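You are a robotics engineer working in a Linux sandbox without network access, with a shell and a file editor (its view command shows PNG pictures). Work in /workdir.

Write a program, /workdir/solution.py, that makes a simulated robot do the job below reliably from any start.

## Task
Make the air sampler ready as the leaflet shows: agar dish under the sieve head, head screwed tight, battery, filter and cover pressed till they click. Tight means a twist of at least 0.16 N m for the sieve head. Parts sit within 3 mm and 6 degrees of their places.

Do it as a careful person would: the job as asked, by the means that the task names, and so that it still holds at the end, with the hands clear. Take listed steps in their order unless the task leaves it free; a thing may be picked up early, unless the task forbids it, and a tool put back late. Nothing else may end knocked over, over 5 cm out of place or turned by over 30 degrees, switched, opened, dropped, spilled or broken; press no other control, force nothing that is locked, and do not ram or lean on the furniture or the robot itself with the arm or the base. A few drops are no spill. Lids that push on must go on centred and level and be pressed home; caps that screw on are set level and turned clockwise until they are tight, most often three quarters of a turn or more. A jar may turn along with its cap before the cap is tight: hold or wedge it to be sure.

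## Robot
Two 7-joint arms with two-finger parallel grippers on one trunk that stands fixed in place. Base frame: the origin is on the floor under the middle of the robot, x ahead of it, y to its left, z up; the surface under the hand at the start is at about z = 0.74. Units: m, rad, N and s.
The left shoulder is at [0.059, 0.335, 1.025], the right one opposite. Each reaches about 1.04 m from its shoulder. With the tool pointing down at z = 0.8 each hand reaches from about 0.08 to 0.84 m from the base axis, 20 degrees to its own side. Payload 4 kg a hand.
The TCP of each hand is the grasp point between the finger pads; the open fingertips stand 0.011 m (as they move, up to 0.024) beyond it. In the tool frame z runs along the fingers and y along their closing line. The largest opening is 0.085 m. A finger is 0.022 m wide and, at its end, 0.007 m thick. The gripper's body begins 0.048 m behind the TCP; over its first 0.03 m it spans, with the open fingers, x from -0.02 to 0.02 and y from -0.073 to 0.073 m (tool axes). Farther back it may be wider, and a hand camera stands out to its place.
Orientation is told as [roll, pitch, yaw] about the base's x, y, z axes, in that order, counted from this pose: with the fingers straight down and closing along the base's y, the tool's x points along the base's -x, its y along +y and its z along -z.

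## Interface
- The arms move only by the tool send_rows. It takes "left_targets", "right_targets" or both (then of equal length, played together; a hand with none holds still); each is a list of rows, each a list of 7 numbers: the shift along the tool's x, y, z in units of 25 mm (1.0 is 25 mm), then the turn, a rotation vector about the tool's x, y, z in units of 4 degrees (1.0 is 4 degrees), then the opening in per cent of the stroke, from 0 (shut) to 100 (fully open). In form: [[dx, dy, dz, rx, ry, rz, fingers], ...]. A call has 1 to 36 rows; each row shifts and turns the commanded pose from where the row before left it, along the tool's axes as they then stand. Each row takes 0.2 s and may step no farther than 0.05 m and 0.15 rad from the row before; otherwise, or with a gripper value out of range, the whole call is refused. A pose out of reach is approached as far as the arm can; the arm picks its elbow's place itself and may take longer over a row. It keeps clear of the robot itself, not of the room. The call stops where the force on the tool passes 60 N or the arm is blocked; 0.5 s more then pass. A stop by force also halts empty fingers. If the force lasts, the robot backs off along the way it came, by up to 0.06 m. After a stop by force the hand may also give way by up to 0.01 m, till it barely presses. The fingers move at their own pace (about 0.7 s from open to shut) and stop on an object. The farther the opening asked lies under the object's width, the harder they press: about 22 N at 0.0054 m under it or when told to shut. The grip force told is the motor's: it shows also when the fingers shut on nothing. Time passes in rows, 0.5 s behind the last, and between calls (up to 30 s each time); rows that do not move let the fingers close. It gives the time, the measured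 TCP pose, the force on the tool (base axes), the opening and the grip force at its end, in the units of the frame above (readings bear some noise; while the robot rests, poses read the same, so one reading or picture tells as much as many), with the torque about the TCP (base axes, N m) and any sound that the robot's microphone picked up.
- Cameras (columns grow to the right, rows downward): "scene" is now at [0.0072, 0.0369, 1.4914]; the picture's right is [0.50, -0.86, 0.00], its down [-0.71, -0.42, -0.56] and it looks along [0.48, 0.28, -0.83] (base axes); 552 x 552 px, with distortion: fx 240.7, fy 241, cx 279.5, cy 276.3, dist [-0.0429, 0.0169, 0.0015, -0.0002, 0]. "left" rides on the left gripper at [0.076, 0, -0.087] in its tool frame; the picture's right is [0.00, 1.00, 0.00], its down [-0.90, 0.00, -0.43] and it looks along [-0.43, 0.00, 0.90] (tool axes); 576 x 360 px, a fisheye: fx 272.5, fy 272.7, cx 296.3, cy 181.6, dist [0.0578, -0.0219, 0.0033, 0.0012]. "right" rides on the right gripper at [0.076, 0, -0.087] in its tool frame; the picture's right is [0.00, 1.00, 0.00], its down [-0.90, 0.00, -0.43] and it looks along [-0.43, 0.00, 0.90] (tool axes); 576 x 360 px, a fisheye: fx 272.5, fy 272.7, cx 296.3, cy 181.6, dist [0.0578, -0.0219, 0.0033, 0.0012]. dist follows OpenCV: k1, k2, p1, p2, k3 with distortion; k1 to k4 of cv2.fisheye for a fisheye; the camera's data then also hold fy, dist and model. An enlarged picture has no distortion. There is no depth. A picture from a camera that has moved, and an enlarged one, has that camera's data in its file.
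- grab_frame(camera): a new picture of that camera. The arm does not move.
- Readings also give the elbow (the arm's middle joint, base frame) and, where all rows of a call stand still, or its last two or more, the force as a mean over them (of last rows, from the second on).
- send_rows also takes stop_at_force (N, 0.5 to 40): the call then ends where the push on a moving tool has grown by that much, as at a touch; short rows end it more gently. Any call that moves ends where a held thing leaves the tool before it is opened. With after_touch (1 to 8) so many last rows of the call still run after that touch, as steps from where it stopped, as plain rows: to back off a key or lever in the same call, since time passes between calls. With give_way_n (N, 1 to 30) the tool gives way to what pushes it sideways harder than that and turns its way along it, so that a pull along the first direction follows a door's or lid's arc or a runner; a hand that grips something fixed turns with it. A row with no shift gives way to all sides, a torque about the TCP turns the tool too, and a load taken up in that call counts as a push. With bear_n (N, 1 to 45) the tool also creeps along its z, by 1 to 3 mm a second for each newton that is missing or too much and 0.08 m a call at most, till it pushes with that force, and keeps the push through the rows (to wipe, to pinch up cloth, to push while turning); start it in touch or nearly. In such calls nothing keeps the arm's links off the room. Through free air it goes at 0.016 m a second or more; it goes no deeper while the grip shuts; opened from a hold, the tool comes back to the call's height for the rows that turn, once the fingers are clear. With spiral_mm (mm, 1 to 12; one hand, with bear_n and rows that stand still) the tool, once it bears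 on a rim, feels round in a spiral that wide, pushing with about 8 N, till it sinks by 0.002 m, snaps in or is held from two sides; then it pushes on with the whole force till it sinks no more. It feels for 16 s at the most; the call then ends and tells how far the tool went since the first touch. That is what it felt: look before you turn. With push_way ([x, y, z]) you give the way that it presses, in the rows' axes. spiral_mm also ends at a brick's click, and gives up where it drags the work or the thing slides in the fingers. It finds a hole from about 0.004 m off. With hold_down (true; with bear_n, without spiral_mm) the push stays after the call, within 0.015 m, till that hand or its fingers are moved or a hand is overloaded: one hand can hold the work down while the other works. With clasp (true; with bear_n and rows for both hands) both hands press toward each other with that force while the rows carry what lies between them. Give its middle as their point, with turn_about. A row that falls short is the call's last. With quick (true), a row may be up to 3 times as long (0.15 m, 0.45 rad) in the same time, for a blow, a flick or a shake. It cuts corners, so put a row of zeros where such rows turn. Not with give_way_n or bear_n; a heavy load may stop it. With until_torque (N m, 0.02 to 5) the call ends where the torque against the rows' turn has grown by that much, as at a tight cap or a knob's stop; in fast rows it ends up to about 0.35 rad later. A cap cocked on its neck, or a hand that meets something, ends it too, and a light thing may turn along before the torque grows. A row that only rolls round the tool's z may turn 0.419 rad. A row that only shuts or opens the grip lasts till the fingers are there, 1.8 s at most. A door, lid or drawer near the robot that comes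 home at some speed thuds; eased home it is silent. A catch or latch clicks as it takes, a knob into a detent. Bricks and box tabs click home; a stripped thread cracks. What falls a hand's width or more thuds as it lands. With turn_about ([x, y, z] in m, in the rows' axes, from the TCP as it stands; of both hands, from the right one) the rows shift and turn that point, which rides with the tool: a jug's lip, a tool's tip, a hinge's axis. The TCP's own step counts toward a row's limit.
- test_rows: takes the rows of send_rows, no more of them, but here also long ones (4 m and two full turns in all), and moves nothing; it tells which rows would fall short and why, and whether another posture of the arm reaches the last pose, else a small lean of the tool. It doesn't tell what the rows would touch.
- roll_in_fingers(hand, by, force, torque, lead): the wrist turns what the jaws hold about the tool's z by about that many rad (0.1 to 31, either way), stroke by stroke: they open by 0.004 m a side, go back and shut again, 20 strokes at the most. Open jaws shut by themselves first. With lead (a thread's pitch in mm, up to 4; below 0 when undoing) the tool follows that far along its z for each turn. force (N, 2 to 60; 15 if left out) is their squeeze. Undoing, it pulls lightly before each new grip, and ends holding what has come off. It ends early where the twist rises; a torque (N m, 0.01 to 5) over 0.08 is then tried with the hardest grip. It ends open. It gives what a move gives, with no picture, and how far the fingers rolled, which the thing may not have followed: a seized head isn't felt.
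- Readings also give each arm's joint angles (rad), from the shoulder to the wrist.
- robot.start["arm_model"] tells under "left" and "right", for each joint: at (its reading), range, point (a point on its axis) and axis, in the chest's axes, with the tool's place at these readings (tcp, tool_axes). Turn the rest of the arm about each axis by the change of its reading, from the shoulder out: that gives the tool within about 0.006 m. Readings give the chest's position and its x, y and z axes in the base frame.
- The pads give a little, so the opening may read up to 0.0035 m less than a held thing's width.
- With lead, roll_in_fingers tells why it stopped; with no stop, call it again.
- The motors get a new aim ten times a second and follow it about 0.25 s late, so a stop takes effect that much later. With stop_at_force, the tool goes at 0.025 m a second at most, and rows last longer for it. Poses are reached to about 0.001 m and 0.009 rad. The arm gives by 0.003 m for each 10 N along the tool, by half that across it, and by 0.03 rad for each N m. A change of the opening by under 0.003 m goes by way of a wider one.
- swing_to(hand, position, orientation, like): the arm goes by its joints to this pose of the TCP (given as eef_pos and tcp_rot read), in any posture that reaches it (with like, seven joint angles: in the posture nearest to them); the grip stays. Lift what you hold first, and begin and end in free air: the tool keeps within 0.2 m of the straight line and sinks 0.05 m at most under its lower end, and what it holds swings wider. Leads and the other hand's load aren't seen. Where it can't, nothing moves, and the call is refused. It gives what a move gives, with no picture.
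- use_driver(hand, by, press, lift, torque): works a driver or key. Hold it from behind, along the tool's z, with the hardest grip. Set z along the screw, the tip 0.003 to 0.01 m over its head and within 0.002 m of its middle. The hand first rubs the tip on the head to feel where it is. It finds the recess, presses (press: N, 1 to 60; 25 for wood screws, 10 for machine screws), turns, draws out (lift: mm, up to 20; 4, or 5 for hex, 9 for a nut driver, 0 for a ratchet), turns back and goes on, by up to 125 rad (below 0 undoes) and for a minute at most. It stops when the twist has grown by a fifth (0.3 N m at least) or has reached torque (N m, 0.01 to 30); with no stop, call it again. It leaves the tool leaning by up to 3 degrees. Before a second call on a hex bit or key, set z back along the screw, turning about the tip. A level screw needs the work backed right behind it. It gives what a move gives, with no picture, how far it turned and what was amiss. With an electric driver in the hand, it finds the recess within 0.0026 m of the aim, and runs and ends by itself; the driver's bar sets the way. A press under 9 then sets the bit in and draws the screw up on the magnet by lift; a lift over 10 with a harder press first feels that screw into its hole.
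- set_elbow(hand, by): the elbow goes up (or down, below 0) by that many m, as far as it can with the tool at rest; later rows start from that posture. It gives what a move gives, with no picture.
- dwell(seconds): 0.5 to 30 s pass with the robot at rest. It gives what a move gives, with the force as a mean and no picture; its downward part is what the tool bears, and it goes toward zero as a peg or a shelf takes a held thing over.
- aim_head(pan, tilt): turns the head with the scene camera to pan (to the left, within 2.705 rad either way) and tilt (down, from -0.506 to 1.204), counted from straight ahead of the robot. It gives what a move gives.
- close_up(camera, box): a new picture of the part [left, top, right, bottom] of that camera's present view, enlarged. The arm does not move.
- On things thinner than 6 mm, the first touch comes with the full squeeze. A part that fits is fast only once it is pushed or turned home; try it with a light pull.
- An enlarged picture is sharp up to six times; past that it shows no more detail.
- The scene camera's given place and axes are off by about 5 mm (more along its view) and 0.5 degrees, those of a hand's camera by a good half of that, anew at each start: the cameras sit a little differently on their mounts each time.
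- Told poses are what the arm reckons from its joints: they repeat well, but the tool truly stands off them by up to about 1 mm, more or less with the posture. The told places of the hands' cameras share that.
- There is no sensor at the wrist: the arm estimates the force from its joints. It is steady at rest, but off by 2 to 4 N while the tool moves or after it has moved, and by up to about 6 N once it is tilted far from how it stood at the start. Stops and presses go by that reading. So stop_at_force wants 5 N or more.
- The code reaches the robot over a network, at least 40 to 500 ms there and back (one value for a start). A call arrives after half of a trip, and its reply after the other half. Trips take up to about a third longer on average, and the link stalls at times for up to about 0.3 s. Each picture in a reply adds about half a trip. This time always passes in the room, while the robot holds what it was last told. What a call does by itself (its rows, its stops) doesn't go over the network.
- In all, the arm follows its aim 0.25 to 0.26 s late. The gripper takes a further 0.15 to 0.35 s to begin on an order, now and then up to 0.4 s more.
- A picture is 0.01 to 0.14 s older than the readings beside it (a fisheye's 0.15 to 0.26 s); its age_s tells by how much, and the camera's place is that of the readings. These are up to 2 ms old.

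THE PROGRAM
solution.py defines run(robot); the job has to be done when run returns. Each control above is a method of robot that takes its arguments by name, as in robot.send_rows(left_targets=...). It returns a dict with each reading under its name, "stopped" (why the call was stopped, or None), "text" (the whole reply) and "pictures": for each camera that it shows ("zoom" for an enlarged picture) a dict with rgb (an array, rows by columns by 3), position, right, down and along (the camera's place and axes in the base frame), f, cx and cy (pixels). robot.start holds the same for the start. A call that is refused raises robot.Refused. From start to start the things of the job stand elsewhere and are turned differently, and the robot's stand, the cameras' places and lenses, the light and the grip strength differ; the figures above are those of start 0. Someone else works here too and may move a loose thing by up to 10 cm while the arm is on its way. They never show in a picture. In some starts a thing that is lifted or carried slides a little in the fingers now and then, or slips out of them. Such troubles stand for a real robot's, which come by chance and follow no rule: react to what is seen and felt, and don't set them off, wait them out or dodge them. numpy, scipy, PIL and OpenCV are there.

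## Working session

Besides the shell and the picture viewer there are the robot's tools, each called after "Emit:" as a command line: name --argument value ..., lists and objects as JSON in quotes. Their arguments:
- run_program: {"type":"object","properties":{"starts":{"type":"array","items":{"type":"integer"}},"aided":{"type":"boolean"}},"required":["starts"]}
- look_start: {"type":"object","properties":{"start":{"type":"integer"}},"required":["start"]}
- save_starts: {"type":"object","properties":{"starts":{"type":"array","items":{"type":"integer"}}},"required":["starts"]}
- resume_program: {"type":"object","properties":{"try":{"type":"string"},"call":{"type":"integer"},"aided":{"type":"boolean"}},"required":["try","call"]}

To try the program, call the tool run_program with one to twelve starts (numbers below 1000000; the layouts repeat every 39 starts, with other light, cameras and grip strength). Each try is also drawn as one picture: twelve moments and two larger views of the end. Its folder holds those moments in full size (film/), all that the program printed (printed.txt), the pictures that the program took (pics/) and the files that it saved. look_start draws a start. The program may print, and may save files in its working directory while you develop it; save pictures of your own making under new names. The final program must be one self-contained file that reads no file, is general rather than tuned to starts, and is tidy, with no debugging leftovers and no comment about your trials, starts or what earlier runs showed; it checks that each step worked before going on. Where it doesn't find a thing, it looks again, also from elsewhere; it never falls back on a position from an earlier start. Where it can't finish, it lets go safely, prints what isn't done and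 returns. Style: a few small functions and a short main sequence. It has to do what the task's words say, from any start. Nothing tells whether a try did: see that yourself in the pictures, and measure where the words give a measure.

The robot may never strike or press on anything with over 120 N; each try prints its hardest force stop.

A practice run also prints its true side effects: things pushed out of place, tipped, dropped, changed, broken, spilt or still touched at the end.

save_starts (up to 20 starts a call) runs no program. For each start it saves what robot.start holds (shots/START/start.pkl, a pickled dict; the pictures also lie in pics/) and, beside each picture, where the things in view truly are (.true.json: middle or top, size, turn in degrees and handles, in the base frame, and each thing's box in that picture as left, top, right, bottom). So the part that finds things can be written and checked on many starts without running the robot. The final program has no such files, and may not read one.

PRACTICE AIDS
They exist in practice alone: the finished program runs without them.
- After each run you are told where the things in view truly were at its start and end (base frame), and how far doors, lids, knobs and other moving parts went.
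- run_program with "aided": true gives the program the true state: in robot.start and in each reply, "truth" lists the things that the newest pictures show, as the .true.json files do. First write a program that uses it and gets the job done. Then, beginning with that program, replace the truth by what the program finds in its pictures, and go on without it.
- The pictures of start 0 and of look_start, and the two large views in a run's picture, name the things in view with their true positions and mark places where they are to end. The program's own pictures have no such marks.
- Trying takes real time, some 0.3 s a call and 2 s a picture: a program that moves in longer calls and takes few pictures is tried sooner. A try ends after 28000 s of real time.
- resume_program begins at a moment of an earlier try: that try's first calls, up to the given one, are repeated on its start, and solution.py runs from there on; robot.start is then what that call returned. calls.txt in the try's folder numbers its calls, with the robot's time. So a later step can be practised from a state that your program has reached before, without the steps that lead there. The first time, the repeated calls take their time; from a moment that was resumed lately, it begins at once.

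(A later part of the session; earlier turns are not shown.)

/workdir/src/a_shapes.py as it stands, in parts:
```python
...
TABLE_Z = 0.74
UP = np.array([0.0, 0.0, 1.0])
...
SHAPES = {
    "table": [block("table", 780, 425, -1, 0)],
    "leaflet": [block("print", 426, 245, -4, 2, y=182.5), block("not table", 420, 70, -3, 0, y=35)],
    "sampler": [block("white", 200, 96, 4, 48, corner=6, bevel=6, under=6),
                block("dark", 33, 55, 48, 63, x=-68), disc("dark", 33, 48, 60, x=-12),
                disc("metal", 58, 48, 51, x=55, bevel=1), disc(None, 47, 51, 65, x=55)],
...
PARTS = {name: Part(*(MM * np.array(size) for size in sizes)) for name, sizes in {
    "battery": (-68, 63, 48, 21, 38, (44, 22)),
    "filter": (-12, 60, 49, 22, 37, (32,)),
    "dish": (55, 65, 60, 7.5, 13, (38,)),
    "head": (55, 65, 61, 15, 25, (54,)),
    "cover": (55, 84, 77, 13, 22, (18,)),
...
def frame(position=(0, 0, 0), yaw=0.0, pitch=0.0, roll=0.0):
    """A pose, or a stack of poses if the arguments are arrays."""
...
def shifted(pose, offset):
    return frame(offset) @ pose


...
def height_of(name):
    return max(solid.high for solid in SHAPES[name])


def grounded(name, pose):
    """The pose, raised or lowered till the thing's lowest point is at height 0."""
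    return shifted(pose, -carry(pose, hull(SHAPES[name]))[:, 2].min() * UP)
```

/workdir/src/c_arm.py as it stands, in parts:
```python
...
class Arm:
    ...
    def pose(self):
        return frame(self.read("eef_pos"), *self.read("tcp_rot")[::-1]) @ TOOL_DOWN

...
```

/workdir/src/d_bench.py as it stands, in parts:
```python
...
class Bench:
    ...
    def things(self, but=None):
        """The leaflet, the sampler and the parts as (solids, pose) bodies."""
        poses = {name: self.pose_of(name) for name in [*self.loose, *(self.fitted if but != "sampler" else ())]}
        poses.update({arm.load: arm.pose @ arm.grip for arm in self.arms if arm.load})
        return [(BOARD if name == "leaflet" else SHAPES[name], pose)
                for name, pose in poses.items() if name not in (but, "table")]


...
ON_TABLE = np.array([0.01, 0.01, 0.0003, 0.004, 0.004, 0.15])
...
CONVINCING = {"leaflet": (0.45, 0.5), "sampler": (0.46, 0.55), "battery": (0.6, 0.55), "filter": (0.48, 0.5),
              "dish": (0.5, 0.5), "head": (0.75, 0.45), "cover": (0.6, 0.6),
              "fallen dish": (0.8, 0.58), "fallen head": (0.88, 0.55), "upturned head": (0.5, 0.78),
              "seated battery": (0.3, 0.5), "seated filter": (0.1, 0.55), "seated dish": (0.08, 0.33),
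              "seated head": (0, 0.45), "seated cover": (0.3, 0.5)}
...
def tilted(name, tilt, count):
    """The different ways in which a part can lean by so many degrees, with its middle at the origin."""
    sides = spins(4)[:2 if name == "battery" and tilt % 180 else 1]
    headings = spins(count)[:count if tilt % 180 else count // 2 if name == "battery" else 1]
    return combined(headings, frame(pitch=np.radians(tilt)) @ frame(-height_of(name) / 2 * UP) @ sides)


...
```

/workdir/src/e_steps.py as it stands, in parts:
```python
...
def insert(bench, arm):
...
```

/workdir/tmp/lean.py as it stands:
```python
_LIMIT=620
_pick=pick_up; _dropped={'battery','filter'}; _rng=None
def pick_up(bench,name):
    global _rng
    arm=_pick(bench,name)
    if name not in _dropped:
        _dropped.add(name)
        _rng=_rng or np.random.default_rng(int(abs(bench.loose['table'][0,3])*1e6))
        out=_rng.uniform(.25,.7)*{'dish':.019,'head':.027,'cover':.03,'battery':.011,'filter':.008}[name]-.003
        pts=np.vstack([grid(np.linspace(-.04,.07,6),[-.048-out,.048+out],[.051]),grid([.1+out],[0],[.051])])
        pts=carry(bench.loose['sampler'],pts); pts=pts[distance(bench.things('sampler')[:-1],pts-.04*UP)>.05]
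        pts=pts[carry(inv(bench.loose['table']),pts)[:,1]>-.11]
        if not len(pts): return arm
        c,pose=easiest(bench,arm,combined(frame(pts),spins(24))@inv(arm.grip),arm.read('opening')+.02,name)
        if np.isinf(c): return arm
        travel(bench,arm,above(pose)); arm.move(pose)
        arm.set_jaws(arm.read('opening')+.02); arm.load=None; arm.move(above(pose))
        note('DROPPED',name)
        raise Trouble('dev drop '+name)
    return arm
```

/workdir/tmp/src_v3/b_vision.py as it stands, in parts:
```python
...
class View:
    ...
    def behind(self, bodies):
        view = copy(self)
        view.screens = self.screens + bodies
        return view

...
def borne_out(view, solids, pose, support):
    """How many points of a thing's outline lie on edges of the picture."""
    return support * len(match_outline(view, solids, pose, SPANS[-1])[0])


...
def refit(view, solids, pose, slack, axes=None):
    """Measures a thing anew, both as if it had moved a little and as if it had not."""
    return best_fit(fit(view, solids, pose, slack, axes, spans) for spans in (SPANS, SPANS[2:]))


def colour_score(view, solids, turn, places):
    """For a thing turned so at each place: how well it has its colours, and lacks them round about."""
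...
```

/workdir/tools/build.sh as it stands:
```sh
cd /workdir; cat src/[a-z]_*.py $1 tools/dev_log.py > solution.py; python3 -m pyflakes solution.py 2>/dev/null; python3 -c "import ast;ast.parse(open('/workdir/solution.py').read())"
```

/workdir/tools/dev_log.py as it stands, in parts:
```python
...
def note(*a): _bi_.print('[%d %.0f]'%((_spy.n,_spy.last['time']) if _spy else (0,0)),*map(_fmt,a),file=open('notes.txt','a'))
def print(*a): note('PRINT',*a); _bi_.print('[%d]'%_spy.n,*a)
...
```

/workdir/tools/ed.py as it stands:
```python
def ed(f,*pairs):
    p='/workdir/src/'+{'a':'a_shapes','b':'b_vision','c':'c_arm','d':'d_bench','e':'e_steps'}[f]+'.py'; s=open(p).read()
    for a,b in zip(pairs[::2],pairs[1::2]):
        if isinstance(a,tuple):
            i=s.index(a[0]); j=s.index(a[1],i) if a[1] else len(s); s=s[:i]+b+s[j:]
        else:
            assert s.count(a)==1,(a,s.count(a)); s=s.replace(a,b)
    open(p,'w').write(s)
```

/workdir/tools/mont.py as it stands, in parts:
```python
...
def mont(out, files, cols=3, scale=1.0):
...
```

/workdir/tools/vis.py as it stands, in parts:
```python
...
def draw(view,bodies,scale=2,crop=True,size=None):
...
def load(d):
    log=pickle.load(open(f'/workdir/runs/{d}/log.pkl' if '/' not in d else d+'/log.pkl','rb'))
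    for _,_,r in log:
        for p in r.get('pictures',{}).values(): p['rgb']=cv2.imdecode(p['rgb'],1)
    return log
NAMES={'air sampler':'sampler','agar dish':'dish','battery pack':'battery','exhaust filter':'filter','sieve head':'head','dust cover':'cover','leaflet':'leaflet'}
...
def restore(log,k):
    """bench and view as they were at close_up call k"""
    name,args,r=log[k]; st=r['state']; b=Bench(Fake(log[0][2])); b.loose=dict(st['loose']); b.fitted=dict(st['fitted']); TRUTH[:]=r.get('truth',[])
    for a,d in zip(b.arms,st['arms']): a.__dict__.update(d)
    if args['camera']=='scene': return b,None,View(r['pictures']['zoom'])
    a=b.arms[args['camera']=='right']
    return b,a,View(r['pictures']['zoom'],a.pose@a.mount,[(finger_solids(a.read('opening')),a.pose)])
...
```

```bash
cd /workdir && cat > /tmp/q.py <<'E'
import pickle, numpy as np
from collections import Counter
np.set_printoptions(precision=2,suppress=True,linewidth=170)
R=pickle.load(open('/workdir/tmp/head3.pkl','rb'))
O=sum((r[0] for r in R),[])
def ev(up,s90=.88,show=False):
    C=Counter()
    for d,k,tilt,shows,box,S in O:
        ok,sc,su,ti,ed,e=S.T
        acc=np.where(ti<30,(sc>.75)&(su>.45),(sc>s90)&(su>.55))
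        if up: acc|=(ti>150)&(sc>up[0])&(su>up[1])
        m=np.where(acc,.6*sc+su+.05*np.cos(np.radians(ti)),-1)
        cls='none' if tilt is None else 'stand' if tilt<15 else 'up' if tilt>165 else 'side' if abs(tilt-90)<10 else 'lean'
        res='-' if not acc.any() else 'ok' if ok[m.argmax()] else 'WRONG%d'%round(ti[m.argmax()]/90)
        C[cls,shows,res]+=1
        if show and res.startswith('WRONG'): print(d,k,tilt,box,S[m.argmax()].round(2))
    print({k:C[k] for k in sorted(C) if k[1] or k[2]!='-'})
for up in (None,(.62,.76),(.5,.78),(.4,.78),(.35,.78)):
    print(up); ev(up,show=up==(.5,.78))
A=np.vstack([o[5] for o in O]); W=A[(A[:,0]==0)&(A[:,3]>150)&(A[:,2]>.68)]; print(W[np.argsort(-W[:,2])][:20])
E
python3 /tmp/q.py
```

```text
None
{('lean', True, '-'): 7, ('side', True, '-'): 35, ('side', True, 'ok'): 4, ('stand', False, 'WRONG1'): 2, ('stand', True, '-'): 37, ('stand', True, 'WRONG0'): 1, ('stand', True, 'WRONG2'): 7, ('stand', True, 'ok'): 120, ('up', True, '-'): 38, ('up', True, 'WRONG0'): 30, ('up', True, 'ok'): 15}
(0.62, 0.76)
{('lean', True, '-'): 7, ('side', True, '-'): 35, ('side', True, 'ok'): 4, ('stand', False, 'WRONG1'): 2, ('stand', True, '-'): 36, ('stand', True, 'WRONG0'): 1, ('stand', True, 'WRONG2'): 8, ('stand', True, 'ok'): 120, ('up', True, '-'): 23, ('up', True, 'WRONG0'): 14, ('up', True, 'ok'): 46}
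(0.5, 0.78)
020_start17 17 180 360 [ 0.    0.82  0.58  0.01 32.    0.  ]
020_start17 37 180 360 [ 0.    0.8   0.46  0.   39.    0.  ]
020_start17 47 180 360 [ 0.    0.81  0.55  0.   46.45  0.  ]
020_start17 86 180 250 [  0.     0.77   0.63   0.07 158.     0.  ]
021_start14 19 0 360 [  0.     0.92   0.68 179.99  90.     0.  ]
025_start54 107 0 360 [  0.     0.9    0.62 179.99  78.     0.01]
025_start54 247 0 360 [  0.     0.9    0.63 179.99  77.     0.  ]
026_start91 59 0 250 [  0.     0.89   0.57  90.04 223.     0.21]
032_start14 19 0 360 [  0.     0.91   0.7  180.    92.     0.  ]
033_start14 19 0 360 [  0.     0.91   0.7  179.99  93.     0.  ]
036_start169 21 0 360 [  0.     0.89   0.63 179.99  94.     0.  ]
036_start169 71 0 250 [  0.     0.93   0.72  90.03 262.28   0.17]
042_start3918 148 180 360 [ 0.    0.77  0.68  0.   51.    0.  ]
043_start10 103 0 250 [  0.     0.94   0.78   0.03 239.     0.02]
043_start10 161 180 250 [  0.     0.76   0.62   0.12 159.     0.  ]
043_start18 99 180 360 [ 0.    0.86  0.52  0.   46.    0.  ]
043_start18 101 180 360 [ 0.    0.98  0.63  0.   42.    0.  ]
043_start18 107 180 250 [  0.     0.85   0.54   0.11 149.     0.  ]
043_start23 160 180 360 [ 0.    0.75  0.52  0.01 64.    0.  ]
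043_start23 170 180 360 [ 0.    0.75  0.52  0.01 64.    0.  ]
043_start23 190 180 360 [ 0.    0.76  0.52  0.01 64.    0.  ]
043_start23 200 180 360 [ 0.    0.75  0.53  0.01 65.    0.  ]
043_start5 92 0 360 [  0.     0.89   0.74 180.   133.     0.  ]
043_start5 301 180 360 [ 0.    0.95  0.82  0.   45.    0.  ]
{('lean', True, '-'): 7, ('side', True, '-'): 35, ('side', True, 'ok'): 4, ('stand', False, 'WRONG1'): 2, ('stand', True, '-'): 37, ('stand', True, 'WRONG0'): 1, ('stand', True, 'WRONG2'): 7, ('stand', True, 'ok'): 120, ('up', True, '-'): 23, ('up', True, 'WRONG0'): 14, ('up', True, 'ok'): 46}
(0.4, 0.78)
{('lean', True, '-'): 7, ('side', True, '-'): 35, ('side', True, 'ok'): 4, ('stand', False, 'WRONG1'): 2, ('stand', True, '-'): 37, ('stand', True, 'WRONG0'): 1, ('stand', True, 'WRONG2'): 7, ('stand', True, 'ok'): 120, ('up', True, '-'): 22, ('up', True, 'WRONG0'): 14, ('up', True, 'ok'): 47}
(0.35, 0.78)
{('lean', True, '-'): 7, ('side', True, '-'): 35, ('side', True, 'ok'): 4, ('stand', False, 'WRONG1'): 2, ('stand', True, '-'): 37, ('stand', True, 'WRONG0'): 1, ('stand', True, 'WRONG2'): 7, ('stand', True, 'ok'): 120, ('up', True, '-'): 22, ('up', True, 'WRONG0'): 14, ('up', True, 'ok'): 47}
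[[  0.     0.86   0.76 179.99  89.     0.  ]
 [  0.     0.84   0.75 180.    82.     0.01]
 [  0.     0.89   0.74 180.   133.     0.  ]
 [  0.     0.89   0.74 180.   133.     0.  ]
 [  0.     0.78   0.74 179.99 132.     0.  ]
 [  0.     0.63   0.73 179.99  81.     0.  ]
 [  0.     0.72   0.72 179.97 158.72   0.  ]
 [  0.     0.9    0.72 179.99 124.     0.  ]
 [  0.     0.9    0.72 179.99 124.     0.  ]
 [  0.     0.7    0.7  180.    93.     0.  ]
 [  0.     0.91   0.7  179.99  93.     0.  ]
 [  0.     0.67   0.7  180.    93.     0.  ]
 [  0.     0.91   0.7  179.99  93.     0.  ]
 [  0.     0.91   0.7  180.    92.     0.  ]
 [  0.     0.91   0.7  180.    92.     0.  ]
 [  0.     0.67   0.69 180.    93.69   0.43]
 [  0.     0.89   0.69 180.    91.     0.  ]
 [  0.     0.89   0.69 180.    91.     0.  ]
 [  0.     0.9    0.69 179.98 126.     0.  ]
 [  0.     0.9    0.69 179.98 126.     0.  ]]
```

```bash
cd /workdir && cat > /tmp/q.py <<'E'
import sys; sys.path.insert(0,'/workdir/tools')
import vis; from vis import *
ims=[]
for d,k in (('043_start10',161),('043_start18',107),('020_start17',86),('043_start23',160),('043_start18',101),('043_start5',301),('043_start5',92),('032_start14',19),('043_start5',307),('043_start19',142),('042_start3918',160),('043_start5',279)):
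    log=load(d); b,arm,v=restore(log,k); w=v.behind(b.things('head'))
    t=[t for t in log[k][2]['truth'] if t['name']=='sieve head'][0]
    out=[]
    for tilt,look in ((0,'head'),(180,'fallen head')):
        p=shifted(grounded('head',tilted('head',tilt,1)[0]),[*t['centre'][:2],TABLE_Z])
        q,su=refit(w,SHAPES[look],p,ON_TABLE)
        sc=colour_score(w,SHAPES[look],shifted(q,-q[:3,3]),q[None,:3,3])[0]
        out+=[tilt,round(sc,2),round(su,2)]
        if tilt==180: ims.append(draw(w,[(SHAPES[look],q)],3,size=300))
    print(d,k,t['tilt'],np.round(t['centre'],3),out)
cv2.imwrite('tmp/a.png',mont(ims,4))
E
cat tools/mont.py; python3 /tmp/q.py
```

```text
import sys, cv2, numpy as np
def mont(out, files, cols=3, scale=1.0):
    ims=[cv2.imread(f) if isinstance(f,str) else f for f in files]
    ims=[cv2.resize(i,None,fx=scale,fy=scale,interpolation=cv2.INTER_CUBIC if scale>1 else cv2.INTER_AREA) for i in ims]
    h=max(i.shape[0] for i in ims); w=max(i.shape[1] for i in ims)
    rows=(len(ims)+cols-1)//cols
    M=np.zeros((rows*h,cols*w,3),np.uint8)
    for k,i in enumerate(ims):
        r,c=divmod(k,cols); M[r*h:r*h+i.shape[0],c*w:c*w+i.shape[1]]=i
        if isinstance(files[k],str): cv2.putText(M,files[k][-32:],(c*w+3,r*h+12),0,0.4,(255,0,255),1)
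    cv2.imwrite(out,M)
if __name__=='__main__':
    mont(sys.argv[1], sys.argv[4:], int(sys.argv[2]), float(sys.argv[3]))
043_start10 161 180 [ 0.46 -0.01  0.76] [0, np.float64(0.74), np.float64(0.64), 180, np.float64(0.57), np.float64(0.94)]
043_start18 107 180 [0.43 0.11 0.76] [0, np.float64(0.85), np.float64(0.58), 180, np.float64(0.67), np.float64(0.87)]
020_start17 86 180 [ 0.47 -0.2   0.76] [0, np.float64(0.74), np.float64(0.63), 180, np.float64(0.78), np.float64(0.75)]
043_start23 160 180 [0.47 0.01 0.76] [0, np.float64(0.76), np.float64(0.54), 180, np.float64(0.73), np.float64(0.9)]
043_start18 101 180 [0.43 0.11 0.76] [0, np.float64(0.98), np.float64(0.45), 180, np.float64(0.88), np.float64(0.84)]
043_start5 301 180 [0.46 0.02 0.76] [0, np.float64(0.95), np.float64(0.76), 180, np.float64(0.8), np.float64(0.81)]
043_start5 92 0 [0.52 0.23 0.76] [0, np.float64(0.8), np.float64(0.54), 180, np.float64(0.91), np.float64(0.73)]
032_start14 19 0 [0.34 0.23 0.76] [0, np.float64(0.93), np.float64(0.54), 180, np.float64(0.92), np.float64(0.7)]
043_start5 307 180 [0.46 0.02 0.76] [0, np.float64(0.58), np.float64(0.62), 180, np.float64(0.58), np.float64(0.94)]
043_start19 142 180 [0.61 0.14 0.76] [0, np.float64(0.65), np.float64(0.61), 180, np.float64(0.6), np.float64(0.93)]
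042_start3918 160 180 [0.4  0.15 0.76] [0, np.float64(0.66), np.float64(0.63), 180, np.float64(0.51), np.float64(0.89)]
043_start5 279 180 [0.58 0.34 0.76] [0, np.float64(0.66), np.float64(0.38), 180, np.float64(0.66), np.float64(0.93)]Traceback (most recent call last):
  File "/tmp/q.py", line 15, in <module>
    cv2.imwrite('tmp/a.png',mont(ims,4))
                            ~~~~^^^^^^^
  File "/workdir/tools/mont.py", line 3, in mont
    ims=[cv2.imread(f) if isinstance(f,str) else f for f in files]
                                                            ^^^^^
TypeError: 'int' object is not iterable
```

```bash
cd /workdir && cat > tools/t_flip.py <<'E'
import sys,time; sys.path.insert(0,'/workdir/tools')
import os,warnings; os.environ['OMP_NUM_THREADS']='1'; os.environ['OPENBLAS_NUM_THREADS']='1'; warnings.simplefilter('ignore')
import vis; from vis import *
from multiprocessing import Pool
cv2.setNumThreads(1); vis.note=lambda *a:None
def job(d):
    log=load(d); out=[]
    for k,(n,a,r) in enumerate(log):
        if n!='close_up' or 'state' not in r or 'leaflet' not in r['state']['loose'] or a['camera']=='scene': continue
        T={NAMES.get(t['name']):t for t in r.get('truth',[])}; st=r['state']; name='head'; t=T.get(name)
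        if name in st['fitted'] or any(q['load']=='head' for q in st['arms']) or 'sampler' not in st['loose'] or not t or t['tilt'] not in (0,180) or t['centre'][2]>.76: continue
        if t['tilt']==0 and 'dish' not in st['fitted'] and (k*7+len(log))%5: continue
        b,arm,v=restore(log,k); w=v.behind(b.things(name)); row=[t['tilt'],a['box'][2]-a['box'][0],'dish' in st['fitted']]
        p=frame([*t['centre'][:2],TABLE_Z]); q,su=refit(w,SHAPES['head'],p,ON_TABLE)
        u,ri=refit(w,SHAPES['fallen head'],q@frame(height_of(name)*UP,roll=np.pi),ON_TABLE)
        out.append((d[14:],k,row+[su,ri,borne_out(w,SHAPES['head'],q,su),borne_out(w,SHAPES['fallen head'],u,ri)]))
    return out
if __name__=='__main__':
    D=[os.path.dirname(f) for f in sorted(glob.glob('/workdir/runs/*/log.pkl')) if f[14:17]>='019']
    R=sum(Pool(2).map(job,D,1),[]); pickle.dump(R,open('/workdir/tmp/flip.pkl','wb'))
    A=np.array([r[2] for r in R],float)
    for tilt in (0,180):
        for box in (360,250):
            B=A[(A[:,0]==tilt)&(A[:,1]==box)&(A[:,3]>.38)]
            print(tilt,box,len(B),'standing',np.percentile(B[:,3],[5,50,95]),'rival',np.percentile(B[:,4],[0,5,50,95,100]),'flips',(B[:,4]>np.maximum(B[:,3],.78)).sum(),(B[:,4]>np.maximum(B[:,3]+.1,.78)).sum())
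    for r in R:
        if r[2][0]==0 and r[2][3]>.38 and r[2][4]>max(r[2][3],.76): print(r[:2],np.round(r[2],2))
E
time python3 tools/t_flip.py
```

```text
0 360 253 standing [0.44 0.81 0.85] rival [0.31 0.43 0.54 0.7  0.8 ] flips 0 0
0 250 153 standing [0.56 0.79 1.  ] rival [0.22 0.37 0.49 0.67 0.77] flips 0 0
180 360 65 standing [0.42 0.52 0.63] rival [0.46 0.53 0.84 0.97 1.  ] flips 35 35
180 250 13 standing [0.38 0.58 0.64] rival [0.6  0.61 0.92 0.94 0.94] flips 10 10
('021_start12', 19) [  0.   360.     0.     0.4    0.76  23.    89.  ]
real	2m29.885s
user	4m40.212s
sys	0m3.123s
```

```bash
cd /workdir/tools && python3 - <<'E'
from ed import ed
ed('d','''# The tilts, in degrees, at which a fallen part comes to rest.
RESTS = {name: (90, 180) for name in PARTS} | {"cover": (141, 180)}''','''# The tilts, in degrees, at which a fallen part comes to rest; an upturned head is sought apart.
RESTS = {name: (90, 180) for name in PARTS} | {"head": (90,), "cover": (141, 180)}''',
'''def locate(bench''','''def which_way_up(view, pose, support):
    """The pose of a head that seems to stand, turned over if its rims clearly show that it is."""
    other, rival = refit(view, SHAPES["upturned head"], pose @ frame(height_of("head") * UP, roll=np.pi), ON_TABLE)
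    note("  way up", support, rival)
    return other if rival > max(support, CONVINCING["upturned head"][1]) else pose


def locate(bench''',
'''        bench.loose[name] = pose
    return support > 0''','''        bench.loose[name] = which_way_up(view, pose, support) if name == "head" and pose[2, 2] > 0.9 else pose
    return support > 0''')
E
cd /workdir; grep -n "notice(bench, overview" src/*.py; sh tools/build.sh tmp/lean.py
```

```text
src/d_bench.py:406:    if notice(bench, overview(bench), wanted):
src/e_steps.py:18:    if not notice(bench, overview(bench), "leaflet"):
```

```bash
cd /workdir/tools && python3 - <<'E'
from ed import ed
ed('d','''        bench.loose[name] = which_way_up(view, pose, support) if name == "head" and pose[2, 2] > 0.9 else pose
''','''        doubtful = name == "head" and pose[2, 2] > 0.9 and view.is_close
        bench.loose[name] = which_way_up(view, pose, support) if doubtful else pose
''')
E
cd /workdir; sh tools/build.sh tmp/lean.py
```

```text
(no output)
```

Emit:
run_program --starts '[5,10,18,23,19,28]' --aided true

```text
start 5: the program ran to its end; ended at 2099 s after 620 calls; force stops 0; side effects: sampler head on the floor; picture: runs/044_start5/film.png
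truly, at the start (base frame, m): air sampler middle [0.409, 0.281, 0.772], turned 87.0 degrees; agar dish middle [0.349, 0.074, 0.747], turned -4.0 degrees; battery pack middle [0.522, 0.55, 0.765], turned 163.0 degrees; exhaust filter middle [0.405, 0.448, 0.764], turned -88.0 degrees; sieve head middle [0.518, 0.233, 0.756], turned 123.0 degrees; dust cover middle [0.486, 0.121, 0.753], turned -105.0 degrees; leaflet middle [0.663, 0.31, 0.887], turned -90.0 degrees
truly, at the end (base frame, m): air sampler middle [0.409, 0.281, 0.772], turned 87.0 degrees; agar dish middle [0.412, 0.336, 0.807], turned 123.0 degrees; battery pack middle [0.406, 0.213, 0.814], turned 87.0 degrees; exhaust filter middle [0.408, 0.269, 0.814], turned -130.0 degrees; sieve head middle [0.5, -0.545, 0.016], turned -141.0 degrees; dust cover middle [0.486, 0.121, 0.753], turned -105.0 degrees; tin middle [0.228, 0.83, 0.748], turned -90.0 degrees; logger middle [0.158, 0.905, 0.748], turned -6.0 degrees; leaflet middle [0.663, 0.31, 0.887], turned -90.0 degrees
truly, parts that move: sample box right lid wing turns from 90 (shut) to 0 (open) degrees: 0 at the start, 0 to 0 on the way, 0 at the end; sample box right back ear turns from 90 (shut) to 0 (open) degrees: 0 at the start, 0 to 0 on the way, 0 at the end; sample box right side turns from 90 (shut) to 0 (open) degrees: 0 at the start, 0 to 0 on the way, 0 at the end; sample box lid turns from 90 (shut) to 0 (open) degrees: -0 at the start, -0 to -0 on the way, -0 at the end; sample box right front ear turns from 90 (shut) to 0 (open) degrees: -0 at the start, -0 to -0 on the way, -0 at the end; sample box back wall turns from 90 (shut) to 0 (open) degrees: -0 at the start, -0 to -0 on the way, -0 at the end; sample box lid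 flap turns from 90 (shut) to 0 (open) degrees: 0 at the start, 0 to 0 on the way, 0 at the end
[67] Trouble: dev drop dish
[112] Trouble: the head is no longer where it was
[131] Trouble: dev drop head
[166] Trouble: the right hand met something on its way
[265] Trouble: stopped in row 10 (right hand): the held thing left the tool; the commanded pose is now the measured one
[358] Trouble: things do not stay where they were seen
[437] Trouble: things do not stay where they were seen
[516] Trouble: things do not stay where they were seen
[595] Trouble: things do not stay where they were seen
[621] dev call limit

start 10: the program ran to its end; ended at 1672 s after 495 calls; force stops 0; side effects: none; picture: runs/044_start10/film.png
truly, at the start (base frame, m): air sampler middle [0.679, 0.244, 0.772], turned 26.0 degrees; agar dish middle [0.451, -0.002, 0.747], turned 136.0 degrees; battery pack middle [0.574, 0.116, 0.765], turned 41.0 degrees; exhaust filter middle [0.794, 0.068, 0.764], turned 119.0 degrees; sieve head middle [0.501, 0.098, 0.756], turned -129.0 degrees; dust cover middle [0.342, -0.135, 0.753], turned -102.0 degrees; leaflet middle [0.629, -0.127, 0.887], turned -137.0 degrees
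truly, at the end (base frame, m): air sampler middle [0.679, 0.244, 0.772], turned 26.0 degrees; agar dish middle [0.728, 0.267, 0.807], turned 140.0 degrees; battery pack middle [0.617, 0.214, 0.815], turned 26.0 degrees; exhaust filter middle [0.668, 0.238, 0.814], turned 95.0 degrees; sieve head middle [0.588, 0.059, 0.768], turned 150.0 degrees; dust cover middle [0.342, -0.135, 0.753], turned -102.0 degrees; leaflet middle [0.629, -0.127, 0.887], turned -137.0 degrees
[66] Trouble: dev drop dish
[110] Trouble: dev drop head
[163] Trouble: the head did not enter its seat
[232] Trouble: things do not stay where they were seen
[284] Trouble: things do not stay where they were seen
[336] Trouble: things do not stay where they were seen
[388] Trouble: things do not stay where they were seen
[440] Trouble: things do not stay where they were seen
[492] Trouble: things do not stay where they were seen
[495] Not fitted and secured: dish, head, cover

start 18: the program ran to its end; ended at 656 s after 280 calls; force stops 0; side effects: none; picture: runs/044_start18/film.png
truly, at the start (base frame, m): air sampler middle [0.45, 0.28, 0.772], turned -23.0 degrees; agar dish middle [0.495, 0.036, 0.747], turned -87.0 degrees; battery pack middle [0.346, 0.455, 0.765], turned -119.0 degrees; exhaust filter middle [0.469, 0.57, 0.764], turned -85.0 degrees; sieve head middle [0.486, 0.117, 0.756], turned -140.0 degrees; dust cover middle [0.368, 0.017, 0.753], turned 47.0 degrees; leaflet middle [0.652, 0.305, 0.887], turned -87.0 degrees
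truly, at the end (base frame, m): air sampler middle [0.45, 0.28, 0.772], turned -23.0 degrees; agar dish middle [0.5, 0.259, 0.807], turned 174.0 degrees; battery pack middle [0.387, 0.306, 0.813], turned 157.0 degrees; exhaust filter middle [0.439, 0.285, 0.814], turned -90.0 degrees; sieve head middle [0.501, 0.259, 0.808], turned 118.0 degrees; dust cover middle [0.501, 0.259, 0.831], turned -111.0 degrees; tin middle [0.228, 0.83, 0.748], turned -90.0 degrees; logger middle [0.158, 0.905, 0.748], turned -6.0 degrees
truly, parts that move: sample box right lid wing turns from 90 (shut) to 0 (open) degrees: 0 at the start, 0 to 0 on the way, 0 at the end
[66] Trouble: dev drop dish
[120] Trouble: dev drop head
[229] Trouble: dev drop cover
[280] The air sampler is ready.

start 23: the program ran to its end; ended at 412 s after 168 calls; force stops 0; side effects: none; picture: runs/044_start23/film.png
truly, at the start (base frame, m): air sampler middle [0.563, -0.144, 0.772], turned 46.0 degrees; agar dish middle [0.417, -0.282, 0.747], turned -116.0 degrees; battery pack middle [0.693, 0.132, 0.765], turned 13.0 degrees; exhaust filter middle [0.663, -0.015, 0.764], turned 49.0 degrees; sieve head middle [0.473, -0.051, 0.756], turned 113.0 degrees; dust cover middle [0.294, -0.233, 0.753], turned -108.0 degrees; leaflet middle [0.788, -0.118, 0.887], turned -138.0 degrees
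truly, at the end (base frame, m): air sampler middle [0.563, -0.144, 0.772], turned 46.0 degrees; agar dish middle [0.641, -0.062, 0.76], turned -98.0 degrees; battery pack middle [0.515, -0.192, 0.814], turned 46.0 degrees; exhaust filter middle [0.555, -0.152, 0.814], turned 54.0 degrees; sieve head middle [0.473, -0.051, 0.756], turned 113.0 degrees; dust cover middle [0.294, -0.233, 0.753], turned -108.0 degrees
[30] Trouble: stopped in row 5 (left hand): the held thing left the tool; the commanded pose is now the measured one
[37] Trouble: the battery is no longer where it was
[53] Trouble: stopped in row 6 (right hand): the held thing left the tool; the commanded pose is now the measured one
[137] Trouble: dev drop dish
[154] Trouble: no hand has room to reach the dish
[156] Trouble: no hand has room to reach the dish
[158] Trouble: no hand has room to reach the dish
[160] Trouble: no hand has room to reach the dish
[162] Trouble: no hand has room to reach the dish
[164] Trouble: no hand has room to reach the dish
[168] Not fitted and secured: dish, head, cover

start 19: the program ran to its end; ended at 587 s after 243 calls; force stops 0; side effects: none; picture: runs/044_start19/film.png
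truly, at the start (base frame, m): air sampler middle [0.755, 0.242, 0.772], turned 139.0 degrees; agar dish middle [0.445, -0.074, 0.747], turned 69.0 degrees; battery pack middle [0.57, 0.011, 0.765], turned 96.0 degrees; exhaust filter middle [0.704, 0.107, 0.764], turned 120.0 degrees; sieve head middle [0.66, 0.163, 0.756], turned -124.0 degrees; dust cover middle [0.336, -0.033, 0.753], turned 62.0 degrees; leaflet middle [0.709, -0.088, 0.887], turned -134.0 degrees
truly, at the end (base frame, m): air sampler middle [0.755, 0.242, 0.772], turned 139.0 degrees; agar dish middle [0.714, 0.278, 0.807], turned 69.0 degrees; battery pack middle [0.807, 0.197, 0.814], turned 139.0 degrees; exhaust filter middle [0.764, 0.234, 0.814], turned 127.0 degrees; sieve head middle [0.714, 0.278, 0.808], turned -160.0 degrees; dust cover middle [0.714, 0.278, 0.831], turned 42.0 degrees
[83] Trouble: dev drop head
[113] Trouble: the head is no longer where it was
[204] Trouble: dev drop cover
[243] The air sampler is ready.

start 28: the program ran to its end; ended at 525 s after 243 calls; force stops 0; side effects: none; picture: runs/044_start28/film.png
truly, at the start (base frame, m): air sampler middle [0.669, -0.044, 0.772], turned -129.0 degrees; agar dish middle [0.432, -0.251, 0.747], turned -38.0 degrees; battery pack middle [0.62, 0.049, 0.765], turned -124.0 degrees; exhaust filter middle [0.8, 0.117, 0.764], turned -106.0 degrees; sieve head middle [0.451, -0.089, 0.756], turned 141.0 degrees; dust cover middle [0.539, -0.155, 0.753], turned -1.0 degrees; leaflet middle [0.813, -0.104, 0.887], turned -136.0 degrees
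truly, at the end (base frame, m): air sampler middle [0.668, -0.044, 0.772], turned -129.0 degrees; agar dish middle [0.633, -0.087, 0.807], turned 134.0 degrees; battery pack middle [0.711, 0.009, 0.814], turned -129.0 degrees; exhaust filter middle [0.676, -0.035, 0.814], turned -78.0 degrees; sieve head middle [0.634, -0.086, 0.808], turned -27.0 degrees; dust cover middle [0.586, -0.034, 0.773], turned 34.0 degrees
[29] Trouble: stopped in row 5 (left hand): the held thing left the tool; the commanded pose is now the measured one
[82] Trouble: dev drop dish
[124] Trouble: dev drop head
[227] Trouble: dev drop cover
[230] Trouble: no hand has room to reach the cover
[232] Trouble: no hand has room to reach the cover
[234] Trouble: no hand has room to reach the cover
[236] Trouble: no hand has room to reach the cover
[238] Trouble: no hand has room to reach the cover
[240] Trouble: no hand has room to reach the cover
[243] Not fitted and secured: cover
```

```bash
cd /workdir && cp tmp/final_v3.py solution.py; awk -F'[][ ]' '$2>=110 && $2<=200' runs/044_start10/notes.txt | grep -v -e travel -e "local sampler" -e "local leaflet" -e "local cover" -e unwound | cut -c1-190 | head -110
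```

```text
[110 255] DROPPED head
[110 255] PRINT Trouble: dev drop head
[113 258]   sighting head 0.8559 0.4679 <717.3 72.5 740.1 | 0.1 0.0 0.0> MISS [ 0.3 -2.5  0.2] tilt 180
[113 258]   sighting upturned head 0.8053 0.9576 <716.4 73.8 772.4 | 0.5 -0.0 -0.0> MISS [-0.6 -1.2  0.3] tilt 180
[113 258]   seat head 0.1495 <-0.6 -0.3 -0.4 | -0.0 -0.5 0.3> MISS [  9.9 190.4  61.6] tilt 180
[113 258] plan look at the table 0.2594 left <674.4 212.9 980.0 | 45.0 0.0 0.0>
[115 264]   seat dish 0.5345 <0.0 0.3 0.2 | -0.0 -0.3 0.0> MISS [-0.2 -1.7  1.7] tilt 0
[115 264]   seat score dish 0.992
[115 264] plan take the head 55.2 right <708.9 78.0 766.2 | 150.5 45.0 0.0> 0.0546 0.0706
[120 283]   local head 1 <716.9 73.5 772.4 | 0.4 -0.0 -0.0> MISS [-0.1 -1.5  0.3] tilt 180
[120 283] plan take the head 55.07 right <709.4 77.8 766.2 | 150.5 45.0 0.0> 0.0546 0.0706
[122 289]   local head 1 <717.2 73.7 772.1 | 1.5 0.0 -0.0> MISS [ 0.2 -1.4 -0. ] tilt 180
[123 293] at <709.5 77.6 765.2 | 151.4 44.9 0.3> [-0.07 -0.17 -0.76]
[124 295] gripped 0.054 38.9
[125 297] plan set the head down 93.5 right <413.9 -12.0 776.3 | 14.6 -45.3 0.5>
[128 307] plan set the head down 92.87 right <413.9 -12.0 776.3 | 14.6 -45.3 0.5>
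[130 314] set down [ 0.14  0.51 -1.89] [ 1.7  0.1 -0.7]
[132 318] plan take the head 2.142 left <443.6 -4.0 779.6 | -165.0 -45.0 0.0> 0.054 0.07
[137 335]   local head 0.1956 <407.5 -13.3 767.4 | 105.5 -60.0 90.0> MISS [  1.1 -11.   -0.6] tilt 90
[137 335]   seat head 0 <0.0 -0.0 0.0 | 0.0 0.0 -0.0> MISS [301.  264.   50.1] tilt 90
[138 335]   local head 0.1822 <407.2 -13.0 767.4 | 105.1 -60.0 90.0> MISS [  0.8 -10.8  -0.6] tilt 90
[138 335]   seat head 0 <0.0 -0.0 0.0 | 0.0 0.0 -0.0> MISS [301.  264.   50.1] tilt 90
[141 349]   local head 0.5729 <409.9 -0.5 767.4 | 105.0 -60.0 90.0> MISS [ 3.4  1.7 -0.6] tilt 90
[141 349] plan look at the table 0.1069 right <409.9 74.5 980.0 | -90.0 0.0 0.0>
[145 360]   local head 0.7835 <406.3 -2.8 767.4 | 105.0 -60.0 90.0> MISS [-0.1 -0.6 -0.6] tilt 90
[145 360]   sighting fallen head 0.9437 0.9113 <436.6 4.4 767.4 | -167.9 90.0 0.0> MISS [-1.1 -0.9 -0.6] tilt 90
[145 360]   sighting fallen head 0.9267 0.7755 <406.3 -2.8 767.4 | -166.6 90.0 178.3> MISS [-0.1 -0.7 -0.6] tilt 90
[145 360]   seat head 0 <0.0 0.0 0.0 | -0.0 0.0 -0.0> MISS [303.7 263.2  50. ] tilt 90
[145 360] plan take the head 2.112 left <400.3 -3.4 779.5 | 12.1 -45.0 -0.0> 0.054 0.07
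[150 380]   local head 0.6769 <434.9 6.2 767.3 | -164.2 90.0 0.4> MISS [-2.7 -0.  -0.7] tilt 90
[150 380]   seat head 0.2973 <-0.0 0.0 -0.3 | -0.0 -0.0 0.1> MISS [300.3 264.8  49.7] tilt 90
[150 380] plan take the head 1.775 left <399.0 -3.6 779.5 | 15.4 -45.0 -0.0> 0.054 0.07
[152 390]   local head 0.6824 <437.2 6.6 767.5 | -165.6 89.9 -0.9> MISS [-0.4  0.3 -0.5] tilt 90
[152 390]   seat head 0 <-0.0 -0.0 -0.0 | -0.0 -0.0 0.0> MISS [300.3 264.9  50. ] tilt 90
[153 400] at <400.6 -4.4 779.7 | 15.2 -45.1 0.0> [-0.75 -1.14 -0.  ]
[154 403] gripped 0.054 39.1
[155 405] plan put the head in 0.1614 left <720.9 279.3 840.1 | 96.1 45.1 -0.2>
[157 410] plan put the head in 0.09068 left <726.3 277.4 840.2 | 95.5 45.1 -0.2>
[158 410]   load 0.5815 <722.3 264.7 858.2 | -83.8 -0.3 -0.1> MISS [ 0.4 -2.2 -6.7] tilt 179 slid <-4.7 -0.1 6.8 | -0.1 -0.0 -0.0>
[158 410] plan put the head in 0.09305 left <726.0 278.9 848.3 | 95.3 45.1 -0.3>
[161 418]   load 0.5652 <727.3 264.6 812.3 | -84.3 -0.2 -0.2> MISS [ 0.3 -1.3 -7.6] tilt 179 slid <-0.0 -0.0 0.0 | -0.1 -0.0 -0.0>
[161 418] plan put the head in 0.09665 left <726.7 280.8 848.2 | 95.2 45.2 -0.5>
[161 418] correction [  0.88   2.1  -10.54]
[162 424]    .. send_rows {'stop_at_force': 7} stopped in row 8 (left hand): the force on the tool changed by as much as was asked; the commanded pose now li None [-1.0, -1.1, 4.1] [1.3, 0.9
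[162 424] down 0.06712 [-1.22 -0.1  -6.14] [-1.  -1.1  4.1]
[163 442] spiral 0.0668 [ 1.48  3.   -5.74] [1.6 1.  7.4]
[163 442] PRINT Trouble: the head did not enter its seat
[166 446] plan set the head down 1.144 left <506.0 -37.8 786.5 | 59.5 44.9 -0.5>
[168 450] plan set the head down 0.5739 left <506.0 -37.8 786.5 | 59.5 44.9 -0.5>
[170 456] set down [-0.42 -0.12 -1.33] [0.1 0.7 3.9]
[172 460] plan look at the table 0.2316 left <675.2 213.7 980.0 | 45.0 0.0 0.0>
[174 463]   seat dish 0.6034 <-0.1 0.2 0.1 | -0.0 -0.2 -0.0> MISS [-0.8 -0.2  1.6] tilt 0
[174 463]   seat score dish 0.9925
[174 463] plan take the head 0.4139 left <499.2 -50.0 775.4 | 40.0 0.0 0.0> 0.054 0.07
[176 469]   local head 0.5082 <499.1 -49.1 740.1 | -119.9 -0.0 0.0> MISS [-0.9 -2.1  0.2] tilt 180
[176 469]   sighting head 0.994 0.5246 <499.3 -49.0 740.1 | -0.1 -0.0 -0.0> MISS [-0.7 -2.   0.2] tilt 180
[176 469]   sighting upturned head 0.948 0.943 <499.0 -47.5 772.3 | -0.0 -0.0 0.0> MISS [-1.  -0.5  0.2] tilt 180
[176 469]   seat head 0 <0.0 -0.0 0.0 | -0.0 0.0 0.0> MISS [227.3 313.8  62. ] tilt 180
[176 469] plan take the head 54.46 left <504.6 -40.9 766.2 | -130.0 -45.0 0.0> 0.0546 0.0706
[178 484]   local head 0.8488 <499.5 -47.3 772.3 | 0.4 0.0 -0.0> MISS [-0.6 -0.3  0.2] tilt 180
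[178 484] plan take the head 54.35 left <505.0 -40.7 766.2 | -129.6 -45.0 -0.0> 0.0546 0.0706
[180 487]   local head 0.9355 <499.5 -47.9 772.5 | -0.6 0.0 -0.0> MISS [-0.5 -0.9  0.4] tilt 180
[181 490] at <505.2 -41.4 766.3 | -130.5 -45.3 0.0> [ 0.11 -0.1  -0.11]
[182 493] gripped 0.0548 38.6
[183 495] plan set the head down 92.5 left <610.9 57.2 776.0 | 60.1 45.5 0.1>
[186 505] plan set the head down 91.93 left <610.9 57.2 776.0 | 60.1 45.5 0.1>
[188 512] set down [-0.16  0.17  0.71] [-0.4  0.5  7. ]
[190 516] plan take the head 2.045 left <595.0 29.8 779.5 | 60.0 -45.0 -0.0> 0.054 0.07
[192 520]   local head 0.12 <613.1 62.3 767.4 | -30.2 40.0 90.0> MISS [ 17.  -10.6  -0.6] tilt 90
[192 520]   seat head 0.46 <-0.0 -0.1 -0.4 | 0.0 -0.0 -0.1> MISS [138.7 204.2  49.5] tilt 90
[192 520]   seat score head 0.1109
[192 520]   way up 0.46 0.54
[192 520] plan take the head 0.5519 left <725.1 263.8 838.1 | 165.5 8.1 0.4> 0.054 0.07
[194 533]   local head 0.3052 <722.7 265.1 801.4 | 25.5 0.1 -0.3> MISS [134.7 206.2  49.5] tilt 90
[194 533]   seat head 0.2866 <0.5 0.5 0.3 | -0.0 0.4 -0.0> MISS [140.5 208.5  50.3] tilt 90
[195 533]   local head 0.2885 <727.6 263.9 801.4 | 25.3 0.1 -0.3> MISS [139.6 205.   49.5] tilt 90
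[195 533]   seat head 0.2548 <0.2 0.4 0.3 | -0.0 0.2 0.1> MISS [140.2 208.2  50.3] tilt 90
[198 548]   local head 0.2667 <723.4 262.6 801.4 | 25.5 0.1 -0.3> MISS [135.4 203.7  49.5] tilt 90
[198 548] plan look at the table 0.1934 left <615.8 134.3 980.0 | -120.0 0.0 0.0>
```

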